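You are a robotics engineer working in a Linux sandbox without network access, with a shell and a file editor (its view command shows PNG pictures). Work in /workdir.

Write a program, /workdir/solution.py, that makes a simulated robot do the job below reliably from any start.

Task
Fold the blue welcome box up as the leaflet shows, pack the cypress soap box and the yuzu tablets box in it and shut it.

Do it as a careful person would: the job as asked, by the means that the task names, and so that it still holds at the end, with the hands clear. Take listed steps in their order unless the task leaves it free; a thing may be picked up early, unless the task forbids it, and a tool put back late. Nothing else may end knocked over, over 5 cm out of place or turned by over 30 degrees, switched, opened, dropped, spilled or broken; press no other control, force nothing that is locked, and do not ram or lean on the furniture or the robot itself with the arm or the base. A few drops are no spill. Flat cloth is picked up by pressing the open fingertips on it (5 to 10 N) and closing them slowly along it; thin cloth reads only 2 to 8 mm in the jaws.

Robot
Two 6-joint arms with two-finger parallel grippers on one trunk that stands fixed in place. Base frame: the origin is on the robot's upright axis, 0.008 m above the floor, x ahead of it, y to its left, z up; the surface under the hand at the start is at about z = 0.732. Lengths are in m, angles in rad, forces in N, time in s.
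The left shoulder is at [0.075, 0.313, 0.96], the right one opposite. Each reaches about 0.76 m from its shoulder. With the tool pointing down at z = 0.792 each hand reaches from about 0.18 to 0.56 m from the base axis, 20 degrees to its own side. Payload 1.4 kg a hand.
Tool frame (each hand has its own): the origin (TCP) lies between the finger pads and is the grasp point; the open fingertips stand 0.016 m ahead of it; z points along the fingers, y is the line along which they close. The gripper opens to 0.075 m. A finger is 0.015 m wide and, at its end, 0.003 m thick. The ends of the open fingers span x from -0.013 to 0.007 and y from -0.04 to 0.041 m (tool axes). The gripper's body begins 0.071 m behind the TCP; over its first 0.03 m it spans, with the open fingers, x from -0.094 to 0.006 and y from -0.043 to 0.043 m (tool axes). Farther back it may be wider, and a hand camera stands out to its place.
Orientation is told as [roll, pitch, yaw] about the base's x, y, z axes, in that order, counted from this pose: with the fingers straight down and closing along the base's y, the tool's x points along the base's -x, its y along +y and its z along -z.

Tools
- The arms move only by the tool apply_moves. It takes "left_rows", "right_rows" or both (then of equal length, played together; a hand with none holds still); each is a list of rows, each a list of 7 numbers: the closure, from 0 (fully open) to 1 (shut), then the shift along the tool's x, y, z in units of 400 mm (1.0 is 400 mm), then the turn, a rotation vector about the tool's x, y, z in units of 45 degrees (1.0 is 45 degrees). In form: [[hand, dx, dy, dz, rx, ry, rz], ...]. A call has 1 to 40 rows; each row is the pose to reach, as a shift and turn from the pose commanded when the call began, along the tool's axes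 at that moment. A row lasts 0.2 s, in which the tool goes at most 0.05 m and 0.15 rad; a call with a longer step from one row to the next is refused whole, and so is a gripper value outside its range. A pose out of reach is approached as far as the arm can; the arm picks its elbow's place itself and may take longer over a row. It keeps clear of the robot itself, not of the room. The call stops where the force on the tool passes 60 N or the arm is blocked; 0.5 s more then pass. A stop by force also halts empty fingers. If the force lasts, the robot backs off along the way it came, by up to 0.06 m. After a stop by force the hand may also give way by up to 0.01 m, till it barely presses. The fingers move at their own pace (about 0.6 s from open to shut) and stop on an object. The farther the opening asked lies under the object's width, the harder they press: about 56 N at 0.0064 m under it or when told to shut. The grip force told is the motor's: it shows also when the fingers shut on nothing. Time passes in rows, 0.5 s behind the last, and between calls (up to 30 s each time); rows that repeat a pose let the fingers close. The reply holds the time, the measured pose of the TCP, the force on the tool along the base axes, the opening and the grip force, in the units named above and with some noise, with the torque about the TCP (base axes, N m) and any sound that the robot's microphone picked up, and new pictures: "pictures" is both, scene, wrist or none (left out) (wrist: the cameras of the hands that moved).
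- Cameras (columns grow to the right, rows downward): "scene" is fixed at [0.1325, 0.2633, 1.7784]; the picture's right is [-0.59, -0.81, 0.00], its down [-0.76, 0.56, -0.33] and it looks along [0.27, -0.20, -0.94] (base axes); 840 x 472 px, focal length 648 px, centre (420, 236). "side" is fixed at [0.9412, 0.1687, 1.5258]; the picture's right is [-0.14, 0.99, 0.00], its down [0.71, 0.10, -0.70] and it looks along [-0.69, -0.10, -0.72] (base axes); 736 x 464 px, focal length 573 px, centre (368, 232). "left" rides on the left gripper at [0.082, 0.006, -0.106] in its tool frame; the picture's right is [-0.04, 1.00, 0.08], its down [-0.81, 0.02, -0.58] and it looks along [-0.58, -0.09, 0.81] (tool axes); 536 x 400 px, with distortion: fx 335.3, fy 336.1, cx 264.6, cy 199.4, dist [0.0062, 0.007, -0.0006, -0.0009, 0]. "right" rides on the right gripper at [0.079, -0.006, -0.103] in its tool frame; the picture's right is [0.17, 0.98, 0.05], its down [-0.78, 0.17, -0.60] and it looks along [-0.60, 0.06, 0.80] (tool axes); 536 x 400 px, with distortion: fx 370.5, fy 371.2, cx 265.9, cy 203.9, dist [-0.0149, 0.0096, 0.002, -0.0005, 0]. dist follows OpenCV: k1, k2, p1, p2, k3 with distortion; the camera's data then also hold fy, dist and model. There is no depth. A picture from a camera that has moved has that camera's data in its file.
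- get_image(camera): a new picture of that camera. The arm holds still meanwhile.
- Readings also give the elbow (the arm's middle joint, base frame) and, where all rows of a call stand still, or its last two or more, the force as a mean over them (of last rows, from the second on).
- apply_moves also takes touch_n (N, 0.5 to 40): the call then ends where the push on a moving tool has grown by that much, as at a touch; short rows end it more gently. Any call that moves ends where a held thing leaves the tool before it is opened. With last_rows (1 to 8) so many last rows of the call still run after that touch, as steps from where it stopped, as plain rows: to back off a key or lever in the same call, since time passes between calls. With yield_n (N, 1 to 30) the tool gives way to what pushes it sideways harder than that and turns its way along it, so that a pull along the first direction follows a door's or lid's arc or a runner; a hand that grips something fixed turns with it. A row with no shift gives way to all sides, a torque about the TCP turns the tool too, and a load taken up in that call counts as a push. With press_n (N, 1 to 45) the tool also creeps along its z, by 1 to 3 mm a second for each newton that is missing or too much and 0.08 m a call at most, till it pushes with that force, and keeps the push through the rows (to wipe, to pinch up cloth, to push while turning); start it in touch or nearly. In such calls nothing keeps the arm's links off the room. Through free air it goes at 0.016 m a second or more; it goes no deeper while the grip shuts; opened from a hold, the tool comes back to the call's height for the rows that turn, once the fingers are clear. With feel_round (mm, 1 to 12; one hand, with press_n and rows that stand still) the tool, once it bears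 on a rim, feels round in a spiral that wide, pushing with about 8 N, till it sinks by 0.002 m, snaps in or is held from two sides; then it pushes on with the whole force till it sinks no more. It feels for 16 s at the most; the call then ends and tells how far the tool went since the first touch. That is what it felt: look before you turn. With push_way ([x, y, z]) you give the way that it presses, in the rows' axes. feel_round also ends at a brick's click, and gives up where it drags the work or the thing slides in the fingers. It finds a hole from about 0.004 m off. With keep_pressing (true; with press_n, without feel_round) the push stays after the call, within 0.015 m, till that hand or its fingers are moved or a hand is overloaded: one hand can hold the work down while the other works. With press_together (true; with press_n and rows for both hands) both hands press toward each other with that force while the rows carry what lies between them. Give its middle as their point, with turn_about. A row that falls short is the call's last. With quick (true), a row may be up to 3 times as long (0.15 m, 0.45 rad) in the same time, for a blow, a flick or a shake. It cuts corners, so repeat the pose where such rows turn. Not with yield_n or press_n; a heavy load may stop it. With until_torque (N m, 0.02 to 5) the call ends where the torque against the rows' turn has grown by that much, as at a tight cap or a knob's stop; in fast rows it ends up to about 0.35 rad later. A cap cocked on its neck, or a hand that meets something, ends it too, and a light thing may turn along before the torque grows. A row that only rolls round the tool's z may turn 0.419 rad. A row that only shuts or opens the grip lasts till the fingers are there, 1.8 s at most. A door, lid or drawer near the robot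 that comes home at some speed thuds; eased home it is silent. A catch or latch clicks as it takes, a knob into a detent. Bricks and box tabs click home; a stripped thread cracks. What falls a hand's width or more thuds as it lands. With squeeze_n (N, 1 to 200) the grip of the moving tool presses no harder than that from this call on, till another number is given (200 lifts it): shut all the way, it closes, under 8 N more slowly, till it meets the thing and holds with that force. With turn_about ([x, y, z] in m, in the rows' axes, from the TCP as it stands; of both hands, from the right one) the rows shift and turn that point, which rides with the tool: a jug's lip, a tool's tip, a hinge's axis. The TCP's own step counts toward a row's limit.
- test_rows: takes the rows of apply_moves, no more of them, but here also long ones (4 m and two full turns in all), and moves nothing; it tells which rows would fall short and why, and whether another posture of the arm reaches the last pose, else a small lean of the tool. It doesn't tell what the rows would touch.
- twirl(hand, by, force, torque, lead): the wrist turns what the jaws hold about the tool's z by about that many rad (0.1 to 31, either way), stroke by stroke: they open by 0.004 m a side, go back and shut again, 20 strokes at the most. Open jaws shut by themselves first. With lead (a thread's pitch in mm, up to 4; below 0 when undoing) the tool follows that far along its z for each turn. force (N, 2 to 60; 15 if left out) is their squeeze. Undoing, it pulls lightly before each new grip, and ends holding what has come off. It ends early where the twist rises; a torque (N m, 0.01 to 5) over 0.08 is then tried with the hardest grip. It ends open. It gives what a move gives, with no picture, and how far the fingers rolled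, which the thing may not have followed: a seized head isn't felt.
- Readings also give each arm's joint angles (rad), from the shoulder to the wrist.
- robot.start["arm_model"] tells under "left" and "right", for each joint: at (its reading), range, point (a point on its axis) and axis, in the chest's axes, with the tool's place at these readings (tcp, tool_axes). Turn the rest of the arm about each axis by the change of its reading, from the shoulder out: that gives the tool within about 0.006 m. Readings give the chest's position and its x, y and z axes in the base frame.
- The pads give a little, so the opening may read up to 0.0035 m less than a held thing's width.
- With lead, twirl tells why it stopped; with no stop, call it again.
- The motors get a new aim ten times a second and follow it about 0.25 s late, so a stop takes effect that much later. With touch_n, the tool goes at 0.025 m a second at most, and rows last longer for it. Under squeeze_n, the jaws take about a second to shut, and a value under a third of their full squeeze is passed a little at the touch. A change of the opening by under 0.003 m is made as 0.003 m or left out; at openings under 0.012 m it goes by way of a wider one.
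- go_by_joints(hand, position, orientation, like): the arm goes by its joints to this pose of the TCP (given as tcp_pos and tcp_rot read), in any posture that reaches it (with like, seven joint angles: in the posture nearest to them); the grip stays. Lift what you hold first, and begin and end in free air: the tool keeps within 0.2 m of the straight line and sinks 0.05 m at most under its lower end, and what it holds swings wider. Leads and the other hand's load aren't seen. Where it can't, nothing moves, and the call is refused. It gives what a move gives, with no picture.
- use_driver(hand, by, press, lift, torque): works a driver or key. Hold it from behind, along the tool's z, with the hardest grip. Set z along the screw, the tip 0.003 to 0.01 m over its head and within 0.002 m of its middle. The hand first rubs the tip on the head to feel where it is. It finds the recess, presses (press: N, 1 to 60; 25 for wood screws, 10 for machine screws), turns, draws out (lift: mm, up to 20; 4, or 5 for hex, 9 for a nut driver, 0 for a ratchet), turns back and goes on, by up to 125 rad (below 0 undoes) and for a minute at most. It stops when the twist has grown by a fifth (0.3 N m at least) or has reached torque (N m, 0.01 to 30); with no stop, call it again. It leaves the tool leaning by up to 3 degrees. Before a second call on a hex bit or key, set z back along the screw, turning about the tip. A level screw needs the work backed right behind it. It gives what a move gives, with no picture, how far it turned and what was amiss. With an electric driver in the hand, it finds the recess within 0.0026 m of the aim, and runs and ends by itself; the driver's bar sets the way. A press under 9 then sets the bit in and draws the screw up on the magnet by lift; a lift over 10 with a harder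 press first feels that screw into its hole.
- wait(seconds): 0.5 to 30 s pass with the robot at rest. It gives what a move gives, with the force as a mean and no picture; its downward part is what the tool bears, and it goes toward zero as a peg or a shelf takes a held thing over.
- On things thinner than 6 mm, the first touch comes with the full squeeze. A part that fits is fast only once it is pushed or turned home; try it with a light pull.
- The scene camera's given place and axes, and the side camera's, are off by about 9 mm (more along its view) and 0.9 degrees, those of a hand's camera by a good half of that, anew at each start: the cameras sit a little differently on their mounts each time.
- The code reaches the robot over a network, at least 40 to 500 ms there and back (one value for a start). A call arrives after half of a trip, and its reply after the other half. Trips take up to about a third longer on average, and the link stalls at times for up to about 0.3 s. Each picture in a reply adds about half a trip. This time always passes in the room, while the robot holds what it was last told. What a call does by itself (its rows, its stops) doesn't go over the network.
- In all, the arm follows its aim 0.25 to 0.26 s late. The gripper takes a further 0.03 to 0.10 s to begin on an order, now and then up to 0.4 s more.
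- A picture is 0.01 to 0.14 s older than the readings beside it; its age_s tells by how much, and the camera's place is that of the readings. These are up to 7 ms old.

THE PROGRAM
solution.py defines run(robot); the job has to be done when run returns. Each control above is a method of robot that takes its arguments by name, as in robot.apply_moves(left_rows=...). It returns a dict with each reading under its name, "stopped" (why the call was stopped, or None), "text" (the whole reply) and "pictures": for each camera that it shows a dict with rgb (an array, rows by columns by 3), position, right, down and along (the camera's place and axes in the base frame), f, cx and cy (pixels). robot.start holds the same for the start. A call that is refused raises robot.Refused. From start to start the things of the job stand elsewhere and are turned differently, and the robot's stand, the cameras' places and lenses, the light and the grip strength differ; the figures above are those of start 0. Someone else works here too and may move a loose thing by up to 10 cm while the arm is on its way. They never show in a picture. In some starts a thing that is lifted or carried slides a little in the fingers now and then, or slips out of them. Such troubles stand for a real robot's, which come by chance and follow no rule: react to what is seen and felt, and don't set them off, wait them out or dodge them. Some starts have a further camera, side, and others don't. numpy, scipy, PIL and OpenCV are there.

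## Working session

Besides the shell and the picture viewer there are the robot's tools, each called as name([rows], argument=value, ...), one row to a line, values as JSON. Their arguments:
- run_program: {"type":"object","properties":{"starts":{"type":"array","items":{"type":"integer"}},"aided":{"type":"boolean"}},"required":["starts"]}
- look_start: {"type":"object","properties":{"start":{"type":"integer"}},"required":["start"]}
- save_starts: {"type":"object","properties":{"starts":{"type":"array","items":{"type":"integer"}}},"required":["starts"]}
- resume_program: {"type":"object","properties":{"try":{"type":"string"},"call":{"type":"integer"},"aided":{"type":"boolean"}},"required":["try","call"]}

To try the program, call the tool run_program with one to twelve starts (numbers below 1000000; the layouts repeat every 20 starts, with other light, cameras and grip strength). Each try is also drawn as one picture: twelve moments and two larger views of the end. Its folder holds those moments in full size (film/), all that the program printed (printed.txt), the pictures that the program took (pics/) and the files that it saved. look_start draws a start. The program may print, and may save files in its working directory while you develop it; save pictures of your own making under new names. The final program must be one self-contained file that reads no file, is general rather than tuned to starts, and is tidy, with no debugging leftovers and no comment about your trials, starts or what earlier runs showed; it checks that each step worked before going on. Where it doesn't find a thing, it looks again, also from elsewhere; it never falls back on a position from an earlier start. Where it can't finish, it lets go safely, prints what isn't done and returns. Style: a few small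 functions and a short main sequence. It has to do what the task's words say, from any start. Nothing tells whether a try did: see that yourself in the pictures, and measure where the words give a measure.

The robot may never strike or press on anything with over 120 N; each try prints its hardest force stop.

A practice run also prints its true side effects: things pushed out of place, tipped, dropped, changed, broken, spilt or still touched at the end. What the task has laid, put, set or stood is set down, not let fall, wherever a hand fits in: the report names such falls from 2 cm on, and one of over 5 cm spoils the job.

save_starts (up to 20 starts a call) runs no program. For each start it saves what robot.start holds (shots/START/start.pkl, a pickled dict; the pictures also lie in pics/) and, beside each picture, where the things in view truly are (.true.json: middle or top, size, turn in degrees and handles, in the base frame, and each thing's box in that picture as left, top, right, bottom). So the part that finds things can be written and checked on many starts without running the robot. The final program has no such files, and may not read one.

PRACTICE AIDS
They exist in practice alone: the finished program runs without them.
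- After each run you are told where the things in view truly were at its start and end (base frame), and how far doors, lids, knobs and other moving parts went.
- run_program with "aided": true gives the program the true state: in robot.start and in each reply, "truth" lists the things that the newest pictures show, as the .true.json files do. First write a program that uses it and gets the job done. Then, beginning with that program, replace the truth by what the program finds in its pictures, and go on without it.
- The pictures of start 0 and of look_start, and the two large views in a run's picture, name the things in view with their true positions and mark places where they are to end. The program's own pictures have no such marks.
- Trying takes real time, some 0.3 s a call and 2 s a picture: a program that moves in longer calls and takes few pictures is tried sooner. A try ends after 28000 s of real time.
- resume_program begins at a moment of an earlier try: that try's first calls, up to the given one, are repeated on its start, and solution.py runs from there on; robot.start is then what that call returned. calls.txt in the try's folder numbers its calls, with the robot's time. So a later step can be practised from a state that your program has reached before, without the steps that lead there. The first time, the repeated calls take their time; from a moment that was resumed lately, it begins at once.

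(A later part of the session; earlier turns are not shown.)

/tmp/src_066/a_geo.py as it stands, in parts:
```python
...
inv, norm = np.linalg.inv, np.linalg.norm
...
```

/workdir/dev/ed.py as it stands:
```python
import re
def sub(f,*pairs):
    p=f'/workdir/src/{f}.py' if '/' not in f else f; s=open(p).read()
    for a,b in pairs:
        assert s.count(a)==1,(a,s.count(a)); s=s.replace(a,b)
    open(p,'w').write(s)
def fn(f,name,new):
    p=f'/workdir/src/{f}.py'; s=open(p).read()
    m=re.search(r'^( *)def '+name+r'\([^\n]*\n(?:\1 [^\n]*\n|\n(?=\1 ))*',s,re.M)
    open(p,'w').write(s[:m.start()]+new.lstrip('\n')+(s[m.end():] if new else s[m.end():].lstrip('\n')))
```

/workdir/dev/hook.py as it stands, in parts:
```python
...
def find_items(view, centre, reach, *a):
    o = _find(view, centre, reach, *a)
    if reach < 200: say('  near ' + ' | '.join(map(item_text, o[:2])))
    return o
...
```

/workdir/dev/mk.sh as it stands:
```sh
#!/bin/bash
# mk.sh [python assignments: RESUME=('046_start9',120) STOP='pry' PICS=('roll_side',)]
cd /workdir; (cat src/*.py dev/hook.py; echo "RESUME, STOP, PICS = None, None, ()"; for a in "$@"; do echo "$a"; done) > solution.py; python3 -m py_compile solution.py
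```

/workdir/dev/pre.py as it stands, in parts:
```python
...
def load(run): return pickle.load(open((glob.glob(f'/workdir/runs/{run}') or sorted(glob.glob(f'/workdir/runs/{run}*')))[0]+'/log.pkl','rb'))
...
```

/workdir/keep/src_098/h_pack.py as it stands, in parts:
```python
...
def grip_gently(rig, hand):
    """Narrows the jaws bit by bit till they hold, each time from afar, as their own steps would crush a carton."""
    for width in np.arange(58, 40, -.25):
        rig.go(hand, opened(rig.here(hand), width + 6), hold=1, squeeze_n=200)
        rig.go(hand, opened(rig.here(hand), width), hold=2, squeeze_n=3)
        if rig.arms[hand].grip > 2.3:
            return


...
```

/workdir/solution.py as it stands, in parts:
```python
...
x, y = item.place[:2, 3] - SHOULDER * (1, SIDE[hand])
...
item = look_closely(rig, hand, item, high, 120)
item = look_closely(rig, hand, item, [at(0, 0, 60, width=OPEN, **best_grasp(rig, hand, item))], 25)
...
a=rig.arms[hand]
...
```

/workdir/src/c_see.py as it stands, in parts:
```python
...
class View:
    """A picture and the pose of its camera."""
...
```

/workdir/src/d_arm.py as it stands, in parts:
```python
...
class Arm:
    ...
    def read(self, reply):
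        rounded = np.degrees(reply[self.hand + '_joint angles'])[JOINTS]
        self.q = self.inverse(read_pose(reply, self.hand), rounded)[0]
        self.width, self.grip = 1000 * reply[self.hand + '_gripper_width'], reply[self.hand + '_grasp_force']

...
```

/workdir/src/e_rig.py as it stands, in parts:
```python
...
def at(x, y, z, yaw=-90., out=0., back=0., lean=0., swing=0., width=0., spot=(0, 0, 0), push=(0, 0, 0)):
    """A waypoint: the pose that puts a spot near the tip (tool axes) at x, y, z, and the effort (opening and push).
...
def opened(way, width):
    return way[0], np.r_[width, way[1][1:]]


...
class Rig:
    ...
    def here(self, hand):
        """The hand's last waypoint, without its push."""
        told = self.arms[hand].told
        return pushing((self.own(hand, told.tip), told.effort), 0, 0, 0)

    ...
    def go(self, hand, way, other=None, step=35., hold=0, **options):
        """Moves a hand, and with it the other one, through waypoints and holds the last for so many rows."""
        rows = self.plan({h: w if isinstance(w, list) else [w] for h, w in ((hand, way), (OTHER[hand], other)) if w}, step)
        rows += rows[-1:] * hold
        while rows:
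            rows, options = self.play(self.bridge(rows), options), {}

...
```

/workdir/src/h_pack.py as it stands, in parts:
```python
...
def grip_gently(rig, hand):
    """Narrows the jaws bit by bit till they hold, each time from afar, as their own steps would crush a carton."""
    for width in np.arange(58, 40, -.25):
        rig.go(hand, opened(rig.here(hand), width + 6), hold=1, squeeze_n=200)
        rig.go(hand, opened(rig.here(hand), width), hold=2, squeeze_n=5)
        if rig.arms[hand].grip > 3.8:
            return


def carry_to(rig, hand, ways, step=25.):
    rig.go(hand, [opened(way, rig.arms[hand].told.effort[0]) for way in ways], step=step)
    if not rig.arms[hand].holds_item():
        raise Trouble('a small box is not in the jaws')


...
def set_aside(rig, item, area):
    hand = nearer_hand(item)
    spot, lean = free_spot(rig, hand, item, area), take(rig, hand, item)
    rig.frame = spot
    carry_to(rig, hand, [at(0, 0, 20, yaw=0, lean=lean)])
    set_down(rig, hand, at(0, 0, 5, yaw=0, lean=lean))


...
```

```bash
cd /workdir && for r in 083 084 086 087 089 090; do echo "== $r"; sed -n '/^RESUME=/,$p' runs/${r}_start50/solution.py | tail -n +13 | cut -c1-220; grep "^0 " runs/${r}_start50/trace.txt | tail -n +3 | cut -c1-200 | tail -22; done 2>&1 | tail -150; grep "^RESUME=" runs/090_start50/solution.py
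```

```text
0 358 SQ 3 14
0 360 6.1:37.4/7.0
0 363 6.3:36.9/6.9
0 366 6.2:36.2/6.5
0 369 6.3:36.6/3.0
0 370 SQ 5 0
0 372 3.3:36.4/4.8
0 375 3.5:36.6/2.8
0 378 3.4:36.0/8.3
0 381 3.4:36.6/3.6
0 382 SQ 4 14
0 384 6.2:36.4/5.2
0 387 6.2:36.5/3.7
0 390 6.2:36.0/8.1
0 393 6.1:36.6/3.6
0 394 SQ 5 14
0 396 6.2:36.4/4.8
0 399 6.0:36.6/2.6
0 402 6.3:36.0/8.5
0 405 6.3:36.5/3.4
0 406 STOP
== 086
rig.go(hand, [way, at(0, 0, 5, width=OPEN, **grasp)], step=15)
for dy in (0, 7, 0, -7, 3, -3, 5, -5):
    rig.go(hand, at(0, dy, 5, width=OPEN, **grasp), hold=2)
    grip_gently(rig, hand)
    a=rig.arms[hand]; s=f"[{a.told.effort[0]}] {a.width:.1f}/{a.grip:.1f}"
    carry_to(rig, hand, [at(0, dy, 20, **grasp)])
    s+=f" {a.width:.1f}/{a.grip:.1f}"
    carry_to(rig, hand, [at(0, dy+30, 30, **grasp),at(0, dy, 20, **grasp),at(0, dy, 5, **grasp)])
    say(s+f" {a.width:.1f}/{a.grip:.1f}")
    rig.go(hand, at(0, dy, 5, width=OPEN, **grasp), hold=2)
'''
0 367 [45.0] 44.4/9.1 44.4/9.2 44.4/9.1
0 389 [44.0] 43.8/9.6 43.8/9.3 43.8/10.1
0 410 [44.0] 44.5/3.5 44.5/3.7 44.5/3.5
0 431 [44.0] 43.6/10.0 43.6/9.8 43.6/9.6
0 452 [44.0] 44.4/3.4 44.4/3.3 44.4/3.3
0 474 [44.0] 43.5/9.7 43.5/10.0 43.5/9.6
0 495 [44.0] 43.5/9.5 43.5/10.4 43.5/10.3
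0 515 ! grip_gently+3 heard: crack
0 521 FAILED a small box is not in the jaws
== 087
rig.go(hand, [way, at(0, 0, 5, width=OPEN, **grasp)], step=15)
a=rig.arms[hand]
for dy in (0, 7, 0, -7, 3, -3, 5, -5):
    rig.go(hand, at(0, dy, 5, width=OPEN, **grasp), hold=2)
    s=''
    for w in np.arange(48+dy/10,40,-1):
        rig.go(hand, opened(rig.here(hand), w+6), hold=1)
        s+=f" ({a.width-w-6:.1f})"
        rig.go(hand, opened(rig.here(hand), w), hold=1)
        s+=f"[{w:.1f}]{a.width:.1f}/{a.grip:.1f}"
        if a.grip>3: break
    say(s)
    rig.go(hand, at(0, dy, 5, width=OPEN, **grasp), hold=2)
for w in np.arange(44,38,-.5):
    rig.go(hand, opened(rig.here(hand), w+7), hold=1)
    rig.go(hand, opened(rig.here(hand), w), hold=1)
    say(f"[{w:.1f}]{a.width:.1f}/{a.grip:.1f}")
    if 'crack' in rig.heard: break
'''
0 358 ! <module>+19 heard: crack
0 365  (0.0)[48.0]48.0/0.1 (0.0)[47.0]47.0/0.0 (0.0)[46.0]46.0/0.0 (0.0)[45.0]45.3/1.6 (0.3)[44.0]44.5/0.3 (-0.5)[43.0]42.5/0.0 (-0.5)[42.0]41.5/0.2 (0.5)[41.0]41.5/0.0
0 385  (-0.2)[48.7]48.5/0.1 (-0.2)[47.7]47.5/0.0 (-0.2)[46.7]46.5/0.1 (-0.2)[45.7]45.5/0.0 (-0.2)[44.7]44.5/0.3 (-0.2)[43.7]43.5/0.1 (-0.2)[42.7]42.5/0.1 (-0.2)[41.7]41.6/0.3 (-0.2)[40.7]40.5/0.1
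0 403  (-0.5)[48.0]47.5/0.0 (-0.5)[47.0]46.5/0.0 (-0.5)[46.0]45.5/0.1 (-0.5)[45.0]44.5/0.0 (-0.5)[44.0]43.6/0.1 (-0.4)[43.0]42.6/0.0 (-0.4)[42.0]41.6/0.2 (-0.4)[41.0]40.6/0.1
0 421  (0.3)[47.3]47.6/0.1 (0.3)[46.3]46.6/0.1 (0.3)[45.3]45.6/0.1 (0.3)[44.3]44.5/0.1 (0.3)[43.3]43.6/0.1 (0.3)[42.3]42.6/0.1 (0.3)[41.3]41.6/0.1 (0.3)[40.3]40.6/0.1
0 441  (0.3)[48.3]48.6/0.0 (0.3)[47.3]47.6/0.1 (0.3)[46.3]46.6/0.1 (0.3)[45.3]45.6/0.0 (0.3)[44.3]44.5/0.2 (0.3)[43.3]43.6/0.1 (0.3)[42.3]42.6/0.2 (0.3)[41.3]41.6/0.1 (0.3)[40.3]40.6/0.1
0 459  (-0.1)[47.7]47.6/0.0 (-0.1)[46.7]46.6/0.1 (-0.1)[45.7]45.6/0.2 (-0.1)[44.7]44.5/0.1 (-0.1)[43.7]43.6/0.0 (-0.1)[42.7]42.6/0.4 (-0.1)[41.7]41.6/0.0 (-0.1)[40.7]40.6/0.3
0 479  (0.1)[48.5]48.6/0.1 (0.1)[47.5]47.6/0.1 (0.1)[46.5]46.6/0.0 (0.1)[45.5]45.6/0.2 (0.1)[44.5]44.5/0.0 (0.1)[43.5]43.6/0.0 (0.1)[42.5]42.6/0.1 (0.1)[41.5]41.6/0.1 (0.1)[40.5]40.6/0.6
0 497  (0.1)[47.5]47.6/0.1 (0.1)[46.5]46.6/0.1 (0.1)[45.5]45.6/0.0 (0.1)[44.5]44.5/0.0 (0.1)[43.5]43.6/0.0 (0.1)[42.5]42.6/0.1 (0.1)[41.5]41.6/0.2 (0.1)[40.5]40.6/0.1
0 500 [44.0]43.6/0.1
0 500 STOP
== 089
rig.go(hand, [way, at(0, 0, 5, width=OPEN, **grasp)], step=15)
a=rig.arms[hand]
for dy in (0, 7, -7, 3, -3, 5, -5, 0):
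    rig.go(hand, at(0, dy, 5, width=OPEN, **grasp), hold=2)
    s=''
    for w in np.arange(47+dy/10,40,-1):
        rig.go(hand, opened(rig.here(hand), w+6), hold=1, squeeze_n=200)
        rig.go(hand, opened(rig.here(hand), w), hold=2, squeeze_n=6)
        s+=f" [{w:.1f}]{a.width:.1f}/{a.grip:.1f}"
        if a.grip>3: break
    say(s)
    rig.go(hand, at(0, dy, 5, width=OPEN, **grasp), hold=2, squeeze_n=200)
for w in np.arange(44,38,-.34):
    rig.go(hand, opened(rig.here(hand), w+6), hold=1, squeeze_n=200)
    rig.go(hand, opened(rig.here(hand), w), hold=2, squeeze_n=6)
    say(f"[{w:.1f}]{a.width:.1f}/{a.grip:.1f}")
    if 'crack' in rig.heard: break
'''
0 354  [47.0]46.0/0.1 [46.0]45.3/1.8 [45.0]44.2/8.8
0 364  [47.7]47.0/0.1 [46.7]46.0/0.0 [45.7]46.0/0.1 [44.7]44.0/9.2
0 370  [46.3]45.4/2.5 [45.3]45.1/4.2
0 380  [47.3]47.0/0.1 [46.3]46.1/0.1 [45.3]45.6/0.1 [44.3]43.8/9.9
0 390  [46.7]46.7/0.0 [45.7]46.4/0.1 [44.7]44.7/2.2 [43.7]44.0/7.3
0 400  [47.5]47.0/0.3 [46.5]46.9/0.0 [45.5]45.9/0.2 [44.5]44.5/3.2
0 408  [46.5]46.7/0.1 [45.5]46.3/0.0 [44.5]43.8/9.3
0 419  [47.0]45.8/0.0 [46.0]45.0/1.0 [45.0]45.2/0.5 [44.0]43.6/10.7
0 422 [44.0]44.3/4.1
0 424 [43.7]44.2/5.0
0 426 [43.3]43.7/8.7
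0 428 [43.0]43.7/9.1
0 430 [42.6]43.6/9.7
0 432 [42.3]43.8/6.9
0 434 [42.0]43.7/8.7
0 436 [41.6]43.6/9.2
0 438 [41.3]43.6/9.4
0 440 [40.9]44.3/3.8
0 442 ! <module>+25 heard: crack
0 444 [40.6]40.4/0.1
0 444 STOP
== 090
rig.go(hand, [way, at(0, 0, 5, width=OPEN, **grasp)], step=15)
a=rig.arms[hand]
for dy in (0, 7, -7, 3, -3, 5, -5, 0, 1, 2, 4, 6):
    rig.go(hand, at(0, dy, 5, width=OPEN, **grasp), hold=2)
    s=''
    for w in np.arange(47+dy/10,40,-1):
        rig.go(hand, opened(rig.here(hand), w+6), hold=1, squeeze_n=200)
        rig.go(hand, opened(rig.here(hand), w), hold=2, squeeze_n=3)
        s+=f" [{w:.1f}]{a.width:.1f}/{a.grip:.1f}"
        if a.grip>2.5: break
    rig.go(hand, [shifted(rig.here(hand),0,0,20),shifted(rig.here(hand),0,30,20),shifted(rig.here(hand),0,0,20),rig.here(hand)])
    say(s+f" -> {a.width:.1f}/{a.grip:.1f}")
    rig.go(hand, at(0, dy, 5, width=OPEN, **grasp), hold=2, squeeze_n=200)
s=''
for w in np.arange(44,36,-.34):
    rig.go(hand, opened(rig.here(hand), w+9), hold=1, squeeze_n=200)
    rig.go(hand, opened(rig.here(hand), w), hold=3, squeeze_n=3)
    s+=f" [{w:.1f}]{a.width:.1f}/{a.grip:.1f}"
    if 'crack' in rig.heard: break
say(s)
'''
0 357  [47.0]46.0/0.1 [46.0]46.0/0.0 [45.0]45.3/2.0 [44.0]44.9/3.6 -> 44.9/4.0
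0 368  [47.7]48.0/0.0 [46.7]46.0/0.0 [45.7]46.0/0.1 [44.7]44.0/9.2 -> 44.0/9.5
0 377  [46.3]45.2/0.9 [45.3]45.4/0.2 [44.3]44.4/5.9 -> 44.4/5.5
0 386  [47.3]46.3/1.7 [46.3]46.6/1.1 [45.3]45.5/5.4 -> 45.5/5.4
0 395  [46.7]46.1/0.4 [45.7]45.5/2.1 [44.7]45.2/3.8 -> 45.1/3.4
0 408  [47.5]47.0/0.1 [46.5]47.2/0.0 [45.5]45.5/0.3 [44.5]44.9/2.3 [43.5]44.7/3.9 -> 44.7/2.6
0 417  [46.5]46.7/0.0 [45.5]45.0/1.9 [44.5]44.2/6.2 -> 44.3/7.3
0 426  [47.0]47.0/0.2 [46.0]45.2/0.5 [45.0]44.8/2.9 -> 44.8/4.1
0 437  [47.1]45.8/0.1 [46.1]45.9/0.1 [45.1]45.1/1.7 [44.1]44.7/3.5 -> 44.7/3.8
0 449  [47.2]47.6/0.1 [46.2]46.6/0.0 [45.2]45.6/0.0 [44.2]44.5/2.9 -> 44.5/3.1
0 461  [47.4]47.0/0.0 [46.4]46.0/0.1 [45.4]45.1/0.3 [44.4]44.5/2.7 -> 44.5/2.9
0 472  [47.6]47.6/0.1 [46.6]46.5/0.0 [45.6]44.8/1.4 [44.6]44.4/3.5 -> 44.4/3.6
0 487 ! <module>+27 heard: crack
0 488  [44.0]44.5/2.8 [43.7]44.3/4.3 [43.3]44.1/5.9 [43.0]44.2/5.0 [42.6]44.1/5.0 [42.3]44.5/2.2 [42.0]41.8/0.0
0 488 STOP
RESUME=('081_start50',342)
```

```bash
cd /workdir; cat dev/pre.py; cat > dev/sz.py <<'EOF'
exec(open('/workdir/dev/pre.py').read())
import glob,pickle
from multiprocessing import Pool
def one(d):
    L=pickle.load(open(d+'/log.pkl','rb'))['log']; o=[]
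    for e in L:
        if e['kind']=='pic' and e['tag'].split()[0] in('look_closely','take'):
            v=View(e['pic'],e['camera']); c=e['camera'][:3,3]
            n,(m,t)=min(e['items'].items(),key=lambda kv:norm(kv[1][0][:2,3]-c[:2]))
            f=find_items(v,m[:3,3],15)
            if f: o.append((n[0],tuple(int(round(1000*x)) for x in t['size']),tuple(map(int,f[0].size))))
    return d,o
with Pool(4) as p:
    for d,o in p.map(one,sorted(sum((glob.glob(f'/workdir/runs/{a}*') for a in sys.argv[1:]),[]))):
        S={}
        for n,t,s in o: S.setdefault((n,t),[]).append(f'{s[0]}x{s[1]}')
        print(d[-11:],' | '.join(f"{n} {t} "+' '.join(s) for (n,t),s in sorted(S.items())))
EOF
python3 dev/sz.py 094 098
```

```text
import json,glob,pickle,time,sys,os
os.environ.setdefault('OMP_NUM_THREADS','1'); os.environ.setdefault('OPENBLAS_NUM_THREADS','1')
for _f in sorted(glob.glob('/workdir/src/*.py')): exec(compile(open(_f).read(),_f,'exec'))
np.set_printoptions(precision=1,suppress=True,linewidth=200)
def shot(k):
    T={}
    for f in glob.glob(f'/workdir/shots/{k}/pics/*.true.json'):
        d=json.load(open(f)); d=d if isinstance(d,list) else d.get('things',d)
        for t in d: T[t['name']]=t
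    return pickle.load(open(f'/workdir/shots/{k}/start.pkl','rb')),T
def tplace(T):
    b=T['blue welcome box']; return pose(rz(b['yaw']+90),1000*np.array(b['centre'])-[0,0,1.5])
def xyw(m): return np.r_[m[:2,3],to_vec(m[:3,:3])[2]]
def short(k): return ''.join(w[0] for w in k.split()) if ' ' in k else k
def ints(v): return ','.join(str(int(round(x))) for x in v)
def grid(O,n,path='/workdir/v/m.png'):
    O=list(O)
    while len(O)%n: O.append(O[0]*0)
    cv2.imwrite(path,np.vstack([np.hstack(O[i:i+n]) for i in range(0,len(O),n)]))
def overlay(v,place,folds,size=(480,400),box=None,reach=3,text=''):
    cam=inv(place)@v.camera; which,uv,n=v.borders(cam,folds); w2,uv2,_=v.edges(cam,folds,reach)
    if box is None:
        allp=uv if len(uv)>10 else np.array([(0,0),v.blue.shape[::-1]]); lo,hi=allp.min(0)-12,allp.max(0)+12
    else: lo,hi=np.array(box[:2]),np.array(box[2:])
    s=min(np.array(size)/(hi-lo)); M=np.array([[s,0,-s*lo[0]],[0,s,-s*lo[1]]])
    im=cv2.warpAffine((255*(v.pic['rgb'][...,::-1]/255.)**.65).astype(np.uint8),M,size,flags=cv2.INTER_CUBIC)
    for p in uv: cv2.circle(im,tuple(np.round((p-lo)*s).astype(int).tolist()),1,(0,0,255),-1)
    for p in uv2: cv2.circle(im,tuple(np.round((p-lo)*s).astype(int).tolist()),1,(0,255,0),-1)
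    cv2.putText(im,text,(3,14),0,.5,(0,255,255),1)
    return im
def load(run): return pickle.load(open((glob.glob(f'/workdir/runs/{run}') or sorted(glob.glob(f'/workdir/runs/{run}*')))[0]+'/log.pkl','rb'))
def looks(run):
    L=load(run)['log']
    for i,e in enumerate(L):
        if e['kind']=='look':
            j=max(k for k in range(i) if L[k].get('cam')=='scene')
            yield e,[View(p['pic'],p['camera']) for p in L[j:i] if p['kind']=='pic']
094_start41 c (75, 50, 19) 76x52 76x52 | y (88, 44, 17) 88x44 88x44
094_start44 c (69, 46, 19) 68x48 68x44 | y (97, 49, 15) 96x48 92x44
094_start47 c (80, 53, 19) 80x52 80x52 | y (93, 46, 15) 92x48 92x44 92x44 92x44
094_start48 c (77, 51, 18) 76x52 76x52 | y (96, 48, 17) 96x48 96x48
094_start49 c (73, 48, 19) 72x48 76x48 | y (95, 48, 16) 92x44 92x44
094_start55 c (80, 53, 19) 80x52 80x52
094_start56 c (71, 47, 18) 72x48 72x48 | y (88, 44, 16) 88x44 88x44
094_start59 c (78, 52, 19) 76x52 76x52 | y (97, 49, 16) 96x44 96x44 96x48 96x44
094_start60 c (70, 46, 18) 68x48 72x44 68x44 68x44 | y (88, 44, 17) 88x44 88x44
094_start65 c (80, 53, 18) 76x52 80x52 80x52 84x52 | y (92, 46, 16) 92x44 80x44
094_start66 c (77, 51, 18) 76x52 76x52 76x52 68x52 76x52 76x52 76x52 76x52 76x52 76x52 76x52 76x52
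094_start72 c (79, 53, 18) 80x52 80x52
098_start48 c (77, 51, 18) 76x52 76x52 | y (96, 48, 17) 96x48 96x48
098_start53 c (78, 52, 18) 76x52 76x52 | y (86, 43, 17) 84x44 84x44 88x44 88x44
098_start55 c (80, 53, 19) 80x52 80x52 80x52 80x52 | y (84, 42, 16) 84x44 80x44
098_start59 c (78, 52, 19) 76x52 80x52 | y (97, 49, 16) 96x44 96x44 96x48 96x48
098_start61 c (75, 50, 19) 76x52 76x52 76x52 76x52 | y (88, 44, 17) 88x44 88x44
098_start62 c (72, 48, 19) 72x48 72x48 72x48 72x48 | y (91, 45, 15) 92x44 92x44
098_start63 c (81, 54, 19) 80x52 84x44 80x52 80x52 | y (93, 47, 15) 92x44 92x44
098_start66 c (77, 51, 18) 76x52 76x52 76x52 76x52 | y (86, 43, 17) 84x44 84x44
098_start70 c (74, 50, 17) 72x48 76x48 76x48 76x48 72x48 72x48 | y (91, 45, 15) 92x44 92x44
098_start71 c (74, 49, 17) 72x48 72x48 72x48 72x48 | y (86, 43, 17) 84x44 88x44
098_start72 c (79, 53, 18) 80x52 80x52 80x52 80x52 | y (96, 48, 15) 92x44 96x44
098_start78 c (76, 51, 18) 76x52 80x52 | y (97, 48, 16) 96x44 96x44
```

```bash
cd /workdir && python3 - <<'EOF'
exec(open('/workdir/dev/ed.py').read())
sub('h_pack',
 ("""    grip_gently(rig, hand)
    carry_to(rig, hand, [at(0, 0, 20, **grasp)] * 3)
""", """    if item.size[0] < 1.7 * item.size[1]:  # the stubby soap box is solid and heavy
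        rig.go(hand, opened(rig.here(hand), 0), hold=6, squeeze_n=8)
    else:
        grip_gently(rig, hand)
    carry_to(rig, hand, [at(0, 0, 26, **grasp)])
"""),
 ("np.arange(58, 40, -.25)", "np.arange(51.5, 38, -.1)"),
 ("hold=2, squeeze_n=5)", "hold=2, squeeze_n=3)"),
 ("grip > 3.8", "grip > 2.3"),
 ("carry_to(rig, hand, [at(0, 0, 20, yaw=0, lean=lean)])", "carry_to(rig, hand, [at(0, 0, 24, yaw=0, lean=lean)])"))
EOF
diff -r src keep/src_098; dev/mk.sh; grep -n "truth\|D.W" dev/hook.py | wc -l
```

```text
diff -r src/g_fold.py keep/src_098/g_fold.py
195c195
<     """Presses a wall that stands up far over, so that it springs back to upright."""
---
>     """Presses a wall far over, and yet farther if that has been done before."""
199c199
<     press_home(rig, hand, s, 154)
---
>     press_home(rig, hand, s, 154 if rig.folds['back' if s > 0 else 'front'] < 79 else 160)
210c210
<     crease(rig, 'back', 80, 76, press_wall, 'left', 1)
---
>     crease(rig, 'back', 82.5, 76, press_wall, 'left', 1)
diff -r src/h_pack.py keep/src_098/h_pack.py
41,45c41,42
<     if item.size[0] < 1.7 * item.size[1]:  # the stubby soap box is solid and heavy
<         rig.go(hand, opened(rig.here(hand), 0), hold=6, squeeze_n=8)
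<     else:
<         grip_gently(rig, hand)
<     carry_to(rig, hand, [at(0, 0, 26, **grasp)])
---
>     grip_gently(rig, hand)
>     carry_to(rig, hand, [at(0, 0, 20, **grasp)])
51c48
<     for width in np.arange(51.5, 38, -.1):
---
>     for width in np.arange(58, 40, -.25):
126c123
<     carry_to(rig, hand, [at(0, 0, 24, yaw=0, lean=lean)])
---
>     carry_to(rig, hand, [at(0, 0, 20, yaw=0, lean=lean)])
15
```

```bash
cd /workdir && cat src/a_geo.py src/b_box.py src/c_see.py
```

```text
"""Folds the mailer box, packs the two small boxes in it and shuts it.

Lengths are in mm, angles in degrees, forces in N; poses are 4x4 matrices. The box frame lies on the table under the
middle of the box's floor, with x toward the lid. Moves are written for the left hand and mirrored for the right.
"""
import re
from collections import namedtuple
from contextlib import suppress
from itertools import product

import cv2
import numpy as np
from scipy.ndimage import uniform_filter1d
from scipy.spatial.transform import Rotation

inv, norm = np.linalg.inv, np.linalg.norm
HANDS = ('left', 'right')
SIDE = {'left': 1, 'right': -1}
OTHER = {'left': 'right', 'right': 'left'}
DOWN = np.diag([-1., 1., -1.])


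def turn(axis, deg):
    x, y, z = axis
    k = np.array([[0, -z, y], [z, 0, -x], [-y, x, 0]], float)
    a = np.radians(deg)
    return np.eye(3) + np.sin(a) * k + (1 - np.cos(a)) * k @ k


def rx(deg):
    return turn((1, 0, 0), deg)


def ry(deg):
    return turn((0, 1, 0), deg)


def rz(deg):
    return turn((0, 0, 1), deg)


def from_vec(v):
    n = norm(v)
    return turn(np.asarray(v) / n, n) if n > 1e-12 else np.eye(3)


def to_vec(r):
    return Rotation.from_matrix(r).as_rotvec(degrees=True)


def pose(r=np.eye(3), p=(0, 0, 0)):
    m = np.eye(4)
    m[:3, :3], m[:3, 3] = r, p
    return m


def nudge(v):
    """The pose for a shift v[:3] and a rotation vector v[3:]."""
    return pose(from_vec(v[3:6]), v[:3])


def about(point, axis, deg):
    r = turn(axis, deg)
    return pose(r, point - r @ point)


def carry(m, points):
    return np.asarray(points, float) @ m[:3, :3].T + m[:3, 3]


def between(a, b, s):
    return pose(a[:3, :3] @ from_vec(s * to_vec(a[:3, :3].T @ b[:3, :3])), a[:3, 3] * (1 - s) + b[:3, 3] * s)


def gap(a, b):
    """The distance and the angle between two poses."""
    return norm(a[:3, 3] - b[:3, 3]), norm(to_vec(a[:3, :3].T @ b[:3, :3]))


def read_pose(reply, hand):
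    r = Rotation.from_euler('xyz', reply[hand + '_tcp_rot']).as_matrix()
    return pose(r @ DOWN, 1000 * np.array(reply[hand + '_tcp_pos']))


def camera_pose(pic):
    r = Rotation.from_matrix(np.stack([pic['right'], pic['down'], pic['along']], 1)).as_matrix()
    return pose(r, 1000 * np.array(pic['position']))


def project(pic, cam, points):
    p = (np.asarray(points, float) - cam[:3, 3]) @ cam[:3, :3]
    z = np.maximum(p[..., 2], 1.)
    x, y = p[..., 0] / z, p[..., 1] / z
    k1, k2, p1, p2 = pic.get('dist', np.zeros(5))[:4]
    r = np.minimum(x * x + y * y, 2.)
    f, near = 1 + k1 * r + k2 * r * r, r < 2
    x, y = (x * f + near * (2 * p1 * x * y + p2 * (r + 2 * x * x)),
            y * f + near * (p1 * (r + 2 * y * y) + 2 * p2 * x * y))
    return np.stack([pic['f'] * x + pic['cx'] - .5, pic.get('fy', pic['f']) * y + pic['cy'] - .5], -1)


def sample(image, uv):
    uv = np.clip(uv, -1e4, 1e4).astype(np.float32)
    return cv2.remap(image, uv[..., 0], uv[..., 1], cv2.INTER_LINEAR)


def solve(residuals, sigma, tolerance, x):
    """Robust least squares with a prior of zero +- sigma: the parameters and their information matrix."""
    prior = np.diag(np.power(sigma, -2.))
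    for _ in range(3):
        r = residuals(x)
        j = np.stack([(residuals(x + .01 * e) - r) / .01 for e in np.eye(len(x))], 1)
        weighted = j.T / (1 + (r / tolerance) ** 2)
        information = weighted @ j + prior
        x = x - np.linalg.solve(information, weighted @ r + prior @ x)
    return x, information


# ---------------------------------------------------------------- the box's shape

CARD = 3.


def cut_blank():
    """name: (parent, a point on the crease, the crease's axis, outline) for each panel of the flat blank."""
    def both(half):
        return half + [(x, -y) for x, y in half[::-1]]

    tuck = [(209, 77.3), (238, 77.3), (246.5, 76), (254.5, 70.8), (259.6, 62.7), (260.9, 54)]
    ear = [(54.8, 90), (54.8, 134.7), (57.8, 137.7), (91.7, 137.7), (106, 113.2), (107.9, 90)]
    wing = [(111.2, 82.2), (117.6, 99.8), (128.1, 112.1), (140, 121.9), (155, 131.1), (185.9, 131.1), (202.4, 82.2)]
    panels = {'floor': (None, (0, 1, 0), both([(51.5, 93.2), (-51.5, 93.2)])),
              'front': ('floor', (0, 1, 0), both([(-51.5, 90), (-109.4, 90)])),
              'back': ('floor', (0, -1, 0), both([(51.5, 90), (109.5, 90)])),
              'lid': ('back', (0, -1, 0), both([(109.5, 82.2), (209, 82.2)])),
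              'tuck': ('lid', (0, -1, 0), both(tuck))}
    for hand, s in SIDE.items():
        for name, parent, outline in (
                ('front ear', 'front', [(-x, y) for x, y in ear]), ('back ear', 'back', ear), ('wing', 'lid', wing),
                ('outer', 'floor', [(-52.8, 93.2), (-52.8, 151.4), (52.8, 151.4), (52.8, 93.2)]),
                ('top', hand + ' outer', [(-49, 151.4), (-49, 158.1), (49, 158.1), (49, 151.4)]),
                ('inner', hand + ' top', [(-48.8, 158.1), (-46, 214.6), (46, 214.6), (48.8, 158.1)])):
            panels[f'{hand} {name}'] = (parent, (s, 0, 0), [(x, s * y) for x, y in outline])
    return {name: (parent, np.r_[outline[0], 0.], axis, np.c_[outline, np.zeros(len(outline))])
            for name, (parent, axis, outline) in panels.items()}


PANELS = cut_blank()


def card_surfaces():
    """The planes that bound the panels (plane, blue or not, panel) and points on their rims (point, tangent, panel)."""
    planes, rims = [], []
    for n, (name, (_, _, _, outline)) in enumerate(PANELS.items()):
        creases = [(p, axis) for other, (parent, p, axis, _) in PANELS.items() if name in (other, parent)]
        planes += [(0, 0, s, -CARD / 2, 1, n) for s in (1, -1)]
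        for a, b in zip(outline, np.roll(outline, 1, 0)):
            along = (b - a) / norm(b - a)
            out = np.cross(along, (0, 0, 1))
            out *= np.sign(out @ (a - outline.mean(0)))
            planes.append((*out, -out @ a, any(norm(np.cross([a - p, b - p], axis)) < .1 for p, axis in creases), n))
            rims += [(*p[:2], s * CARD / 2, *along, n) for s in (1, -1)
                     for p in np.linspace(a, b, int(norm(b - a) / 5) + 2)[1:-1]]
    planes, rims = np.array(planes), np.array(rims)
    return planes[:, :4], planes[:, 4] > 0, planes[:, 5].astype(int), rims[:, :3], rims[:, 3:6], rims[:, 6].astype(int)


PLANES, PLANE_BLUE, PLANE_PANEL, RIM, RIM_ALONG, RIM_PANEL = card_surfaces()


def panel_poses(folds):
    """Each panel's pose in the box frame at these angles of the creases."""
    poses = {None: pose(p=(0, 0, CARD / 2))}
    for name, (parent, point, axis, _) in PANELS.items():
        poses[name] = poses[parent] @ about(point, axis, folds[name]) if folds.get(name) else poses[parent]
    return {name: poses[name] for name in PANELS}


def outlines(place, folds):
    return [carry(place @ m, PANELS[name][3]) for name, m in panel_poses(folds).items()]


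def rim_points(folds, which, ahead=0.):
    m = np.array(list(panel_poses(folds).values()))[RIM_PANEL[which]]
    return np.einsum('nij,nj->ni', m[:, :3, :3], RIM[which] + ahead * RIM_ALONG[which]) + m[:, :3, 3]


def meets_blue(folds, eye, rays):
    """Whether each ray first meets a blue face of the card, and not a brown cut edge or nothing."""
    planes = np.einsum('ni,nij->nj', PLANES, inv(list(panel_poses(folds).values()))[PLANE_PANEL])
    slope = (planes[:, :3] @ rays.T).astype(np.float32) + 1e-9
    depth = -(planes @ np.r_[eye, 1]).astype(np.float32)[:, None] / slope
    nearest, blue = np.full(len(rays), np.inf), np.zeros(len(rays), bool)
    for n in range(len(PANELS)):
        own = PLANE_PANEL == n
        entries = np.where(slope[own] < 0, depth[own], 0)
        entry = entries.max(0)
        hit = entry < np.minimum(nearest, np.where(slope[own] > 0, depth[own], np.inf).min(0))
        nearest[hit], blue[hit] = entry[hit], PLANE_BLUE[own][entries[:, hit].argmax(0)]
    return blue


# ---------------------------------------------------------------- seeing

CELL = 2.
MAP = np.stack(np.meshgrid(np.arange(-100, 900, CELL), np.arange(-700, 700, CELL), 0., indexing='ij'), -1)[:, :, 0]


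def cells(points):
    """Where points lie in MAP, as OpenCV's columns and rows."""
    return np.round((points - MAP[0, 0])[:, 1::-1] / CELL).astype(np.int32)


class View:
    """A picture and the pose of its camera."""

    def __init__(self, pic, camera):
        self.pic, self.camera = pic, camera
        rgb = pic['rgb'].astype(np.float32)
        soft = cv2.GaussianBlur(rgb, (0, 0), .7)
        self.tint = rgb[..., 2] - rgb[..., 0]
        cold = (soft[..., 2] - soft[..., 0]) / (soft.sum(2) + 30)
        self.blue = np.clip(cold / np.clip(.7 * np.median(np.r_[cold[cold > .04], .17]), .06, .12), -1, 1)
        warm = soft[..., 0] - soft[..., 2]
        self.bare = cv2.erode(np.uint8(warm > max(8, .45 * np.percentile(warm, 80))), np.ones((5, 5)))

    def borders(self, camera, folds):
        """The rim points at which blue should end, their pixels and the outward normals there."""
        which = np.arange(len(RIM))
        points, ahead = rim_points(folds, which), rim_points(folds, which, 1.)
        rays = points - camera[:3, 3]
        aside = np.cross(rays, ahead - points)
        aside *= (.5 / self.pic['f'] * norm(rays, axis=1) / (norm(aside, axis=1) + 1e-9))[:, None]
        inner, outer = meets_blue(folds, camera[:3, 3], np.r_[rays - aside, rays + aside]).reshape(2, -1)
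        aside *= (1. * inner - outer)[:, None]
        uv, on, off = project(self.pic, camera, [points, ahead, points + aside])
        normals = (on - uv)[:, ::-1] * (1, -1)
        normals *= (np.sign(((off - uv) * normals).sum(1)) / (norm(normals, axis=1) + 1e-9))[:, None]
        keep = (inner != outer) & (uv > 6).all(1) & (uv < np.subtract(self.blue.shape[::-1], 7)).all(1)
        keep[keep] = meets_blue(folds, camera[:3, 3], (rays - 4.5 * aside)[keep])  # a face seen edge-on shows no colour
        return which[keep], uv[keep], normals[keep]

    def edges(self, camera, folds, reach):
        """Like borders, but with the pixels at which blue does end, looked for within reach."""
        which, uv, normals = self.borders(camera, folds)
        if not len(which):
            return which, uv, normals
        steps = np.arange(-reach - 2.5, reach + 2.6, .5)
        lines, along = uv[:, None] + steps[:, None] * normals[:, None], normals[:, None, ::-1] * (1, -1)
        tint, blue = (sum(sample(m, lines + k * along) for k in (-1, 0, 1)) / 3 for m in (self.tint, self.blue))
        drop = tint[:, 2:-6] - tint[:, 6:-2]
        ends = (blue[:, :-8] > .6) & (np.minimum(blue[:, 6:-2], blue[:, 8:]) < .2)
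        i, k = np.arange(len(uv)), np.argmax((drop * ends)[:, 1:-1], 1) + 1
        a, b, c = drop[i, k - 1], drop[i, k], drop[i, k + 1]
        offset = steps[k + 4] + .25 * (a - c) / np.minimum(a - 2 * b + c, -1e-3)
        seen = uv + offset[:, None] * normals
        across, aside = (np.abs(seen @ d.T - (uv * d).sum(1)) for d in (normals, along[:, 0]))
        rivals = (normals @ normals.T > .8) & (aside < 5) & (across < np.abs(offset)[:, None] - 1)
        found = ends[i, k] & (b >= np.maximum(a, c)) & (b > 8) & ~rivals.any(1)
        return which[found], seen[found], normals[found]

    def support(self, place, folds):
        """How well the picture bears out the box's borders, less the bare table that shows where card should be."""
        _, uv, normals = self.borders(inv(place) @ self.camera, folds)
        if not len(uv):
            return 0.
        inner, *outer = np.maximum(sample(self.blue, np.array([uv + k * normals for k in (-1.8, .8, 1.6)])), 0)
        shape = np.zeros_like(self.bare)
        for p in outlines(place, folds):
            cv2.fillConvexPoly(shape, np.round(project(self.pic, self.camera, p)).astype(np.int32), 1)
        pixel = norm((self.camera - place)[:3, 3]) / self.pic['f']
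        return np.sum(inner * (1 - 1.7 * np.minimum(*outer)) - .3) - np.count_nonzero(shape & self.bare) * pixel ** 2 / 15

    def from_above(self, image, height):
        """An image of this view, laid out on MAP at that height."""
        return sample(image, project(self.pic, self.camera, MAP + (0, 0, height)))


def fit_edges(views, model, sigma, reaches):
    """Fits x so that model(x), each view's camera in the box frame and the folds, explains the edges seen.

    Gives x, its information matrix and the number of rim points that agree."""
    x = np.zeros(len(sigma))
    for reach in reaches:
        cameras, folds = model(x)
        found = [view.edges(camera, folds, reach) for view, camera in zip(views, cameras)]

        def misses(y):
            cameras, folds = model(y)
            return np.concatenate([((project(view.pic, camera, rim_points(folds, which)) - uv) * normals).sum(1)
                                   for view, camera, (which, uv, normals) in zip(views, cameras, found)])

        x, information = solve(misses, sigma, reach / 4, x)
    return x, information, np.sum(np.abs(misses(x)) < .8)


def search_box(view, place, folds, reach, turns):
    """The place near this one at which the box's silhouette covers the blue in the picture best, and how well."""
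    half = int(300 / CELL)
    (column, row), = cells(place[None, :3, 3])
    size = 2 * (half + int(reach / CELL)) + 1
    blue = cv2.getRectSubPix(view.from_above(view.blue, place[2, 3]), (size, size), (float(column), float(row)))
    eye, found = view.camera[:3, 3] - place[:3, 3], []
    for deg in turns:
        turned, shape = pose(rz(deg) @ place[:3, :3]), np.zeros((2 * half + 1,) * 2, np.float32)
        for p in outlines(turned, folds):
            shadow = eye + (p - eye) * eye[2] / (eye[2] - p[:, 2:])
            cv2.fillConvexPoly(shape, np.round(shadow[:, 1::-1] / CELL + half).astype(np.int32), 1)
        pattern = 2 * shape - cv2.dilate(shape, np.ones((17, 17)))
        _, score, _, at_cell = cv2.minMaxLoc(cv2.matchTemplate(blue, pattern, cv2.TM_CCORR))
        shift = CELL * (np.array(at_cell[::-1]) - int(reach / CELL))
        found.append((pose(p=place[:3, 3] + (*shift, 0)) @ turned, score / np.abs(pattern).sum()))
    return max(found, key=lambda f: f[1])


def aim_camera(view, place, spread):
    """The camera's pose, within spread of the given one, at which the flat blank covers the blue in the picture best."""
    inside = np.zeros(MAP.shape[:2], np.uint8)
    for p in outlines(place, {}):
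        cv2.fillConvexPoly(inside, cells(p), 1)
    signs = (2. * inside - cv2.dilate(inside, np.ones((21, 21))))[::4, ::4]
    points, signs = MAP[::4, ::4][signs != 0] + (0, 0, place[2, 3] + CARD), signs[signs != 0]
    camera = view.camera
    for limit in (spread, spread / 2.5, spread / 6):
        tilts = np.linspace(-limit, limit, 9)
        camera = max((camera @ nudge((0, 0, 3 * z, a, b, c)) for a, b, c, z in product(tilts, tilts, *[tilts[1::3]] * 2)),
                     key=lambda m: sample(view.blue, project(view.pic, m, points[None]))[0] @ signs)
    return camera


def fit_camera(view, place, spreads):
    """The camera's pose over the flat blank and its information matrix, or None; its aim may be off by these spreads."""
    def fit(camera):
        x, information, count = fit_edges([view], lambda y: ([camera @ nudge(y)], {}), [15] * 3 + [3] * 3, (14, 9, 5, 3, 2))
        return count, camera @ nudge(x), information

    count, camera, information = max((fit(inv(place) @ aim_camera(view, place, s)) for s in spreads), key=lambda f: f[0])
    return (camera, information) if count > max(60, .25 * len(view.borders(camera, {})[0])) else None


def fit_box(views, place, folds, free):
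    """The box's place and free folds from a close guess at them, and the number of rim points that agree."""
    def state(y):
        return place @ pose(rz(y[2]), (*y[:2], 0)), {**folds, **{name: folds[name] + d for name, d in zip(free, y[3:])}}

    def model(y):
        moved, bent = state(y)
        return [inv(moved) @ view.camera for view in views], bent

    x, _, count = fit_edges(views, model, [10, 10, 5] + [2] * len(free), (8, 4, 2, 2))
    return *state(x), count


def track_box(views, place, folds, choices):
    """The box's place and folds now, from what they were; each of the choices lists what some folds may have become."""
    def refine(place, folds):
        for _ in range(2):
            for choice in choices:
                folds = max(({**folds, **change} for change in choice),
                            key=lambda f: sum(view.support(place, f) for view in views))
            place, folds, count = fit_box(views, place, folds, free)
        return place, folds, count

    named = {name for choice in choices for name in choice[0]}
    free = [name for name in folds if name in named or folds['left outer'] < 82]  # rolled sides make the tray rigid
    guesses = [place, search_box(views[0], place, folds, 130, range(-40, 41, 2))[0]]
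    if np.less(gap(*guesses), (5, 2.5)).all():
        guesses.pop()
    return max((refine(guess, folds) for guess in guesses), key=lambda fit: fit[2])
```

```bash
cd /workdir && cat src/i_shut.py; cat src/*.py > /tmp/final.py; python3 - <<'EOF'
import ast,re
s=open('/tmp/final.py').read(); t=ast.parse(s)
names=[n.name for n in ast.walk(t) if isinstance(n,(ast.FunctionDef,ast.ClassDef))]+[x.id for n in t.body if isinstance(n,ast.Assign) for tg in n.targets for x in ast.walk(tg) if isinstance(x,ast.Name)]+[a.asname or a.name for n in t.body if isinstance(n,(ast.Import,ast.ImportFrom)) for a in n.names]
print('unused:',[n for n in names if len(re.findall(r'\b'+n+r'\b',s))<2]); print('dups',{n for n in names if names.count(n)>1}); print('max line',max(map(len,s.split('\n'))))
EOF
```

```text
# ---------------------------------------------------------------- shutting

def riding(panel, folds, way):
    """A waypoint whose pose is given over the flat blank, carried along with a panel."""
    return panel_poses({**TRAY, **folds})[panel] @ way[0], way[1]


def fold_wing(rig, hand):
    """Sweeps a wing round with one finger and pinches it toward the lid, which the other finger backs."""
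    def way(deg, force=0., inset=0.):
        reach = np.interp(deg, (60, 130), (125, 120)) - inset
        point, normal = on('left wing', {**TRAY, 'left wing': deg}, 163, reach, -2.5)
        width = np.interp(deg, (90, 135), (60, 55.5 - point[0]))
        return at(*point, out=60, width=width, spot=(-5, -width / 2, 0), push=force * normal * (deg > now - 10))

    now = rig.folds[hand + ' wing']
    grip_front(rig, OTHER[hand])
    rig.go(hand, [shifted(way(-25), -30, 90, 30), shifted(way(-25), 0, 40, 15), way(-25)])
    for arc in ((0, 15, 30, 45), (60, 75, 90), (105, 120, 135)):
        rig.go(hand, [way(deg, np.interp(deg, (45, 105, 120, 135), (5, 3, 3, 2))) for deg in arc])
    rig.go(hand, [way(150, 1), way(167)], hold=20)
    rig.go(hand, [way(deg, 0, 7) for deg in (145, 130, 115, 100, 80)])
    rig.go(hand, [shifted(way(80), 0, 60, 20), PARK])
    free_front(rig, OTHER[hand])


def fold_tuck(rig, hand):
    """Takes the tuck flap by its faces and turns it over."""
    def way(deg, lid=0., reach=22., width=0.):
        return riding('tuck', {'tuck': deg, 'lid': lid}, at(209 + reach, 30, 0, out=20, back=-90, width=width))

    now = rig.folds['tuck'], rig.folds['lid']
    rig.go(hand, [shifted(way(*now, 40, 50), 0, 120, 10), way(*now, 40, 50), way(*now, 22, 50)])
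    rig.go(hand, way(*now, 22, 16), hold=2)
    rig.go(hand, way(*now), hold=3, squeeze_n=30)
    rig.go(hand, [way(deg, -deg / 7.5) for deg in np.linspace(now[0] + 10, 95, 8)], hold=20)
    rig.go(hand, [way(deg, (58 - deg) / 2.9) for deg in np.linspace(95, 58, 4)], hold=1)
    rig.go(hand, [way(58, 0, 22, 30)] * 3 + [way(58, 0, 70, 30), way(20, 0, 70, 30)], squeeze_n=200)


def ridge_way(lid, tuck, slack=0., down=0., ahead=0., reach=36.):
    """The open jaws astride the fold between the lid and the tuck flap, with a fingertip on each."""
    near = on('tuck', {'tuck': tuck}, 209 + reach, 10, -CARD / 2)[0] - (0, 0, CARD / 2)
    tilt = np.interp(lid, (0, 25), (np.interp(tuck, (60, 110), (-5, 5)), 30))
    width = (near[2] + CARD / 2) / cos(tilt) + slack
    return riding('lid', {'lid': lid},
                  at(*near, out=20, back=-89 - tilt, width=width, spot=(6.5, -width / 2, 0), push=(ahead, 0, -down)))


def felt_folds(rig, hand):
    """The angles of the lid and the tuck flap, from where the fingertips touch them."""
    def bearing(tip, x, lid):
        ahead, _, up = tip - on('lid', {**TRAY, 'lid': lid}, x, 0, 0)[0]
        return 90 + np.degrees(np.arctan2(-up, -ahead) + CARD / 2 / np.hypot(up, ahead))

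    arm = rig.arms[hand]
    near, far = carry(rig.own(hand, arm.tip()), [(6.5, s * arm.width / 2, 0) for s in (-1, 1)])
    lid = bearing(far, 109.5, 0)
    return lid, bearing(near, 209, lid) - lid


def lower_ridge(rig, hand):
    """Leads the lid down by its ridge till the tuck flap is in; the push sets the one's angle, the opening the other's."""
    lid, drag, pinch = 4., 0., 0.
    for _ in range(24):
        tuck = np.interp(lid, (12, 32), (105, 116))
        way = ridge_way(lid, tuck, 0, np.interp(lid, (0, 60), (5, 3)) + drag * sin(lid), 2 * sin(lid) - drag * cos(lid))
        rig.go(hand, opened(way, way[1][0] - pinch))
        felt = felt_folds(rig, hand)
        if felt[0] > 66 or lid > 70:
            return
        if lid >= 20:
            drag, pinch = np.clip((drag, pinch) + np.subtract((lid, tuck), felt) * (.15, .3), (-2, 0), (14, 12))
        lid = np.clip(felt[0] + 13, lid, lid + np.interp(lid, (12, 20, 44, 60), (8, 6, 6, 4)))  # waits for a lid that sticks
    raise Trouble('the lid does not come down')


def lid_way(deg, force=0., width=65., tilt=0.):
    """The far fingertip on the lid."""
    point, normal = on('lid', {**TRAY, 'lid': deg}, 175.5, 10, -2)
    return at(*point, out=20, back=tilt, width=width, spot=(6.5, width / 2, 0), push=force * normal)


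def hold_side(rig, hand):
    """Presses the box on the table by the top of a side wall, out of the lid's way; lightly first, in case of a miss."""
    for y in (89.5, 86.5, 92.5):
        top = at(0, y, 61, yaw=0, out=40, width=OPEN, spot=(0, -OPEN / 2, 0))
        hold(rig, hand, pushing(top, 0, 0, -9))
        if rig.trail(hand)[2] < 7:
            rig.go(hand, [pushing(top, 0, 0, -force) for force in range(12, 29, 2)])
            rig.look(hands=[OTHER[hand]])
            return
        let_go(rig, hand)
    raise Trouble('the finger does not find the top of the side wall')


def open_lid(rig, hand):
    """Pushes a lid whose tuck flap has missed back up, and beyond, so that it stays upright."""
    def way(lid):
        edge = on('tuck', {**TRAY, 'lid': lid, 'tuck': rig.folds['tuck']}, 261, 10, 0)[0]
        return at(*edge - (3, 0, 14), out=20, push=(2, 0, 0))

    hold_side(rig, OTHER[hand])
    ways = [way(lid) for lid in np.linspace(rig.folds['lid'] + 5, -42, 12)]
    rig.go(hand, [shifted(ways[0], -30, 0, z) for z in (70, 0)])
    rig.go(hand, ways, hold=20)
    rig.go(hand, [*ways[:-6:-1], shifted(ways[-5], -90, 0, 20), PARK])
    let_go(rig, OTHER[hand])


def press_lid(rig, hand, *approach):
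    """Presses the lid home, once its tuck flap is in."""
    rig.go(hand, [*approach, lid_way(90, 5)])
    rig.go(hand, lid_way(90, 12), hold=30)
    rig.go(hand, [shifted(lid_way(90), 0, 0, z) for z in (0, 15)], step=4)
    rig.go(hand, shifted(lid_way(90), 0, 0, 100))


def close_lid(rig, hand):
    """Brings the lid down with the tuck flap bent in, so that it passes behind the front wall."""
    hold_side(rig, OTHER[hand])
    if rig.folds['tuck'] < 40:
        fold_tuck(rig, hand)
    else:
        rig.go(hand, shifted(ridge_way(0, 30, 35), 0, 120, 30))
    rig.go(hand, ridge_way(0, 30, 35, reach=40))
    rig.go(hand, [ridge_way(0, deg, 12, 5, 1) for deg in (60, 75, 90)])
    lower_ridge(rig, hand)
    rig.go(hand, lid_way(73, 3, 38, 28), step=1)
    rig.go(hand, lid_way(76, 4, 44, 15), step=1)
    rig.go(hand, lid_way(82, 4), step=1.5)
    press_lid(rig, hand)
    let_go(rig, OTHER[hand])


def shut(rig):
    states = [{'lid': lid, 'tuck': tuck} for lid in range(-9, 94, 3) for tuck in (0, 40, 55, 70, min(105, 178 - lid))]
    for _ in range(5):
        if rig.folds['lid'] < 20:
            for hand in HANDS:
                crease(rig, hand + ' wing', 89, 78, fold_wing, hand)
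            attempt(rig, close_lid, 'right')
        elif rig.folds['lid'] < 62:
            attempt(rig, open_lid, 'right')
        else:
            attempt(rig, press_lid, 'right', shifted(lid_way(90), 0, 0, 100))
        rig.look(states)
        if rig.folds['lid'] > 86:
            return
    raise Trouble(f"the lid stands open by {90 - rig.folds['lid']:.0f} degrees")
unused: ['run']
dups {'calibrate', 'way', 'camera', 'misses', 'room', 'sees', '__init__'}
max line 126
```

```bash
cd /workdir && cat src/*.py > solution.py && python3 -m py_compile solution.py && cp solution.py keep/sol_103.py && rm -rf keep/src_103 && cp -r src keep/src_103 && grep -c "HOOK\|pickle\|open(" solution.py
```

```text
0
```

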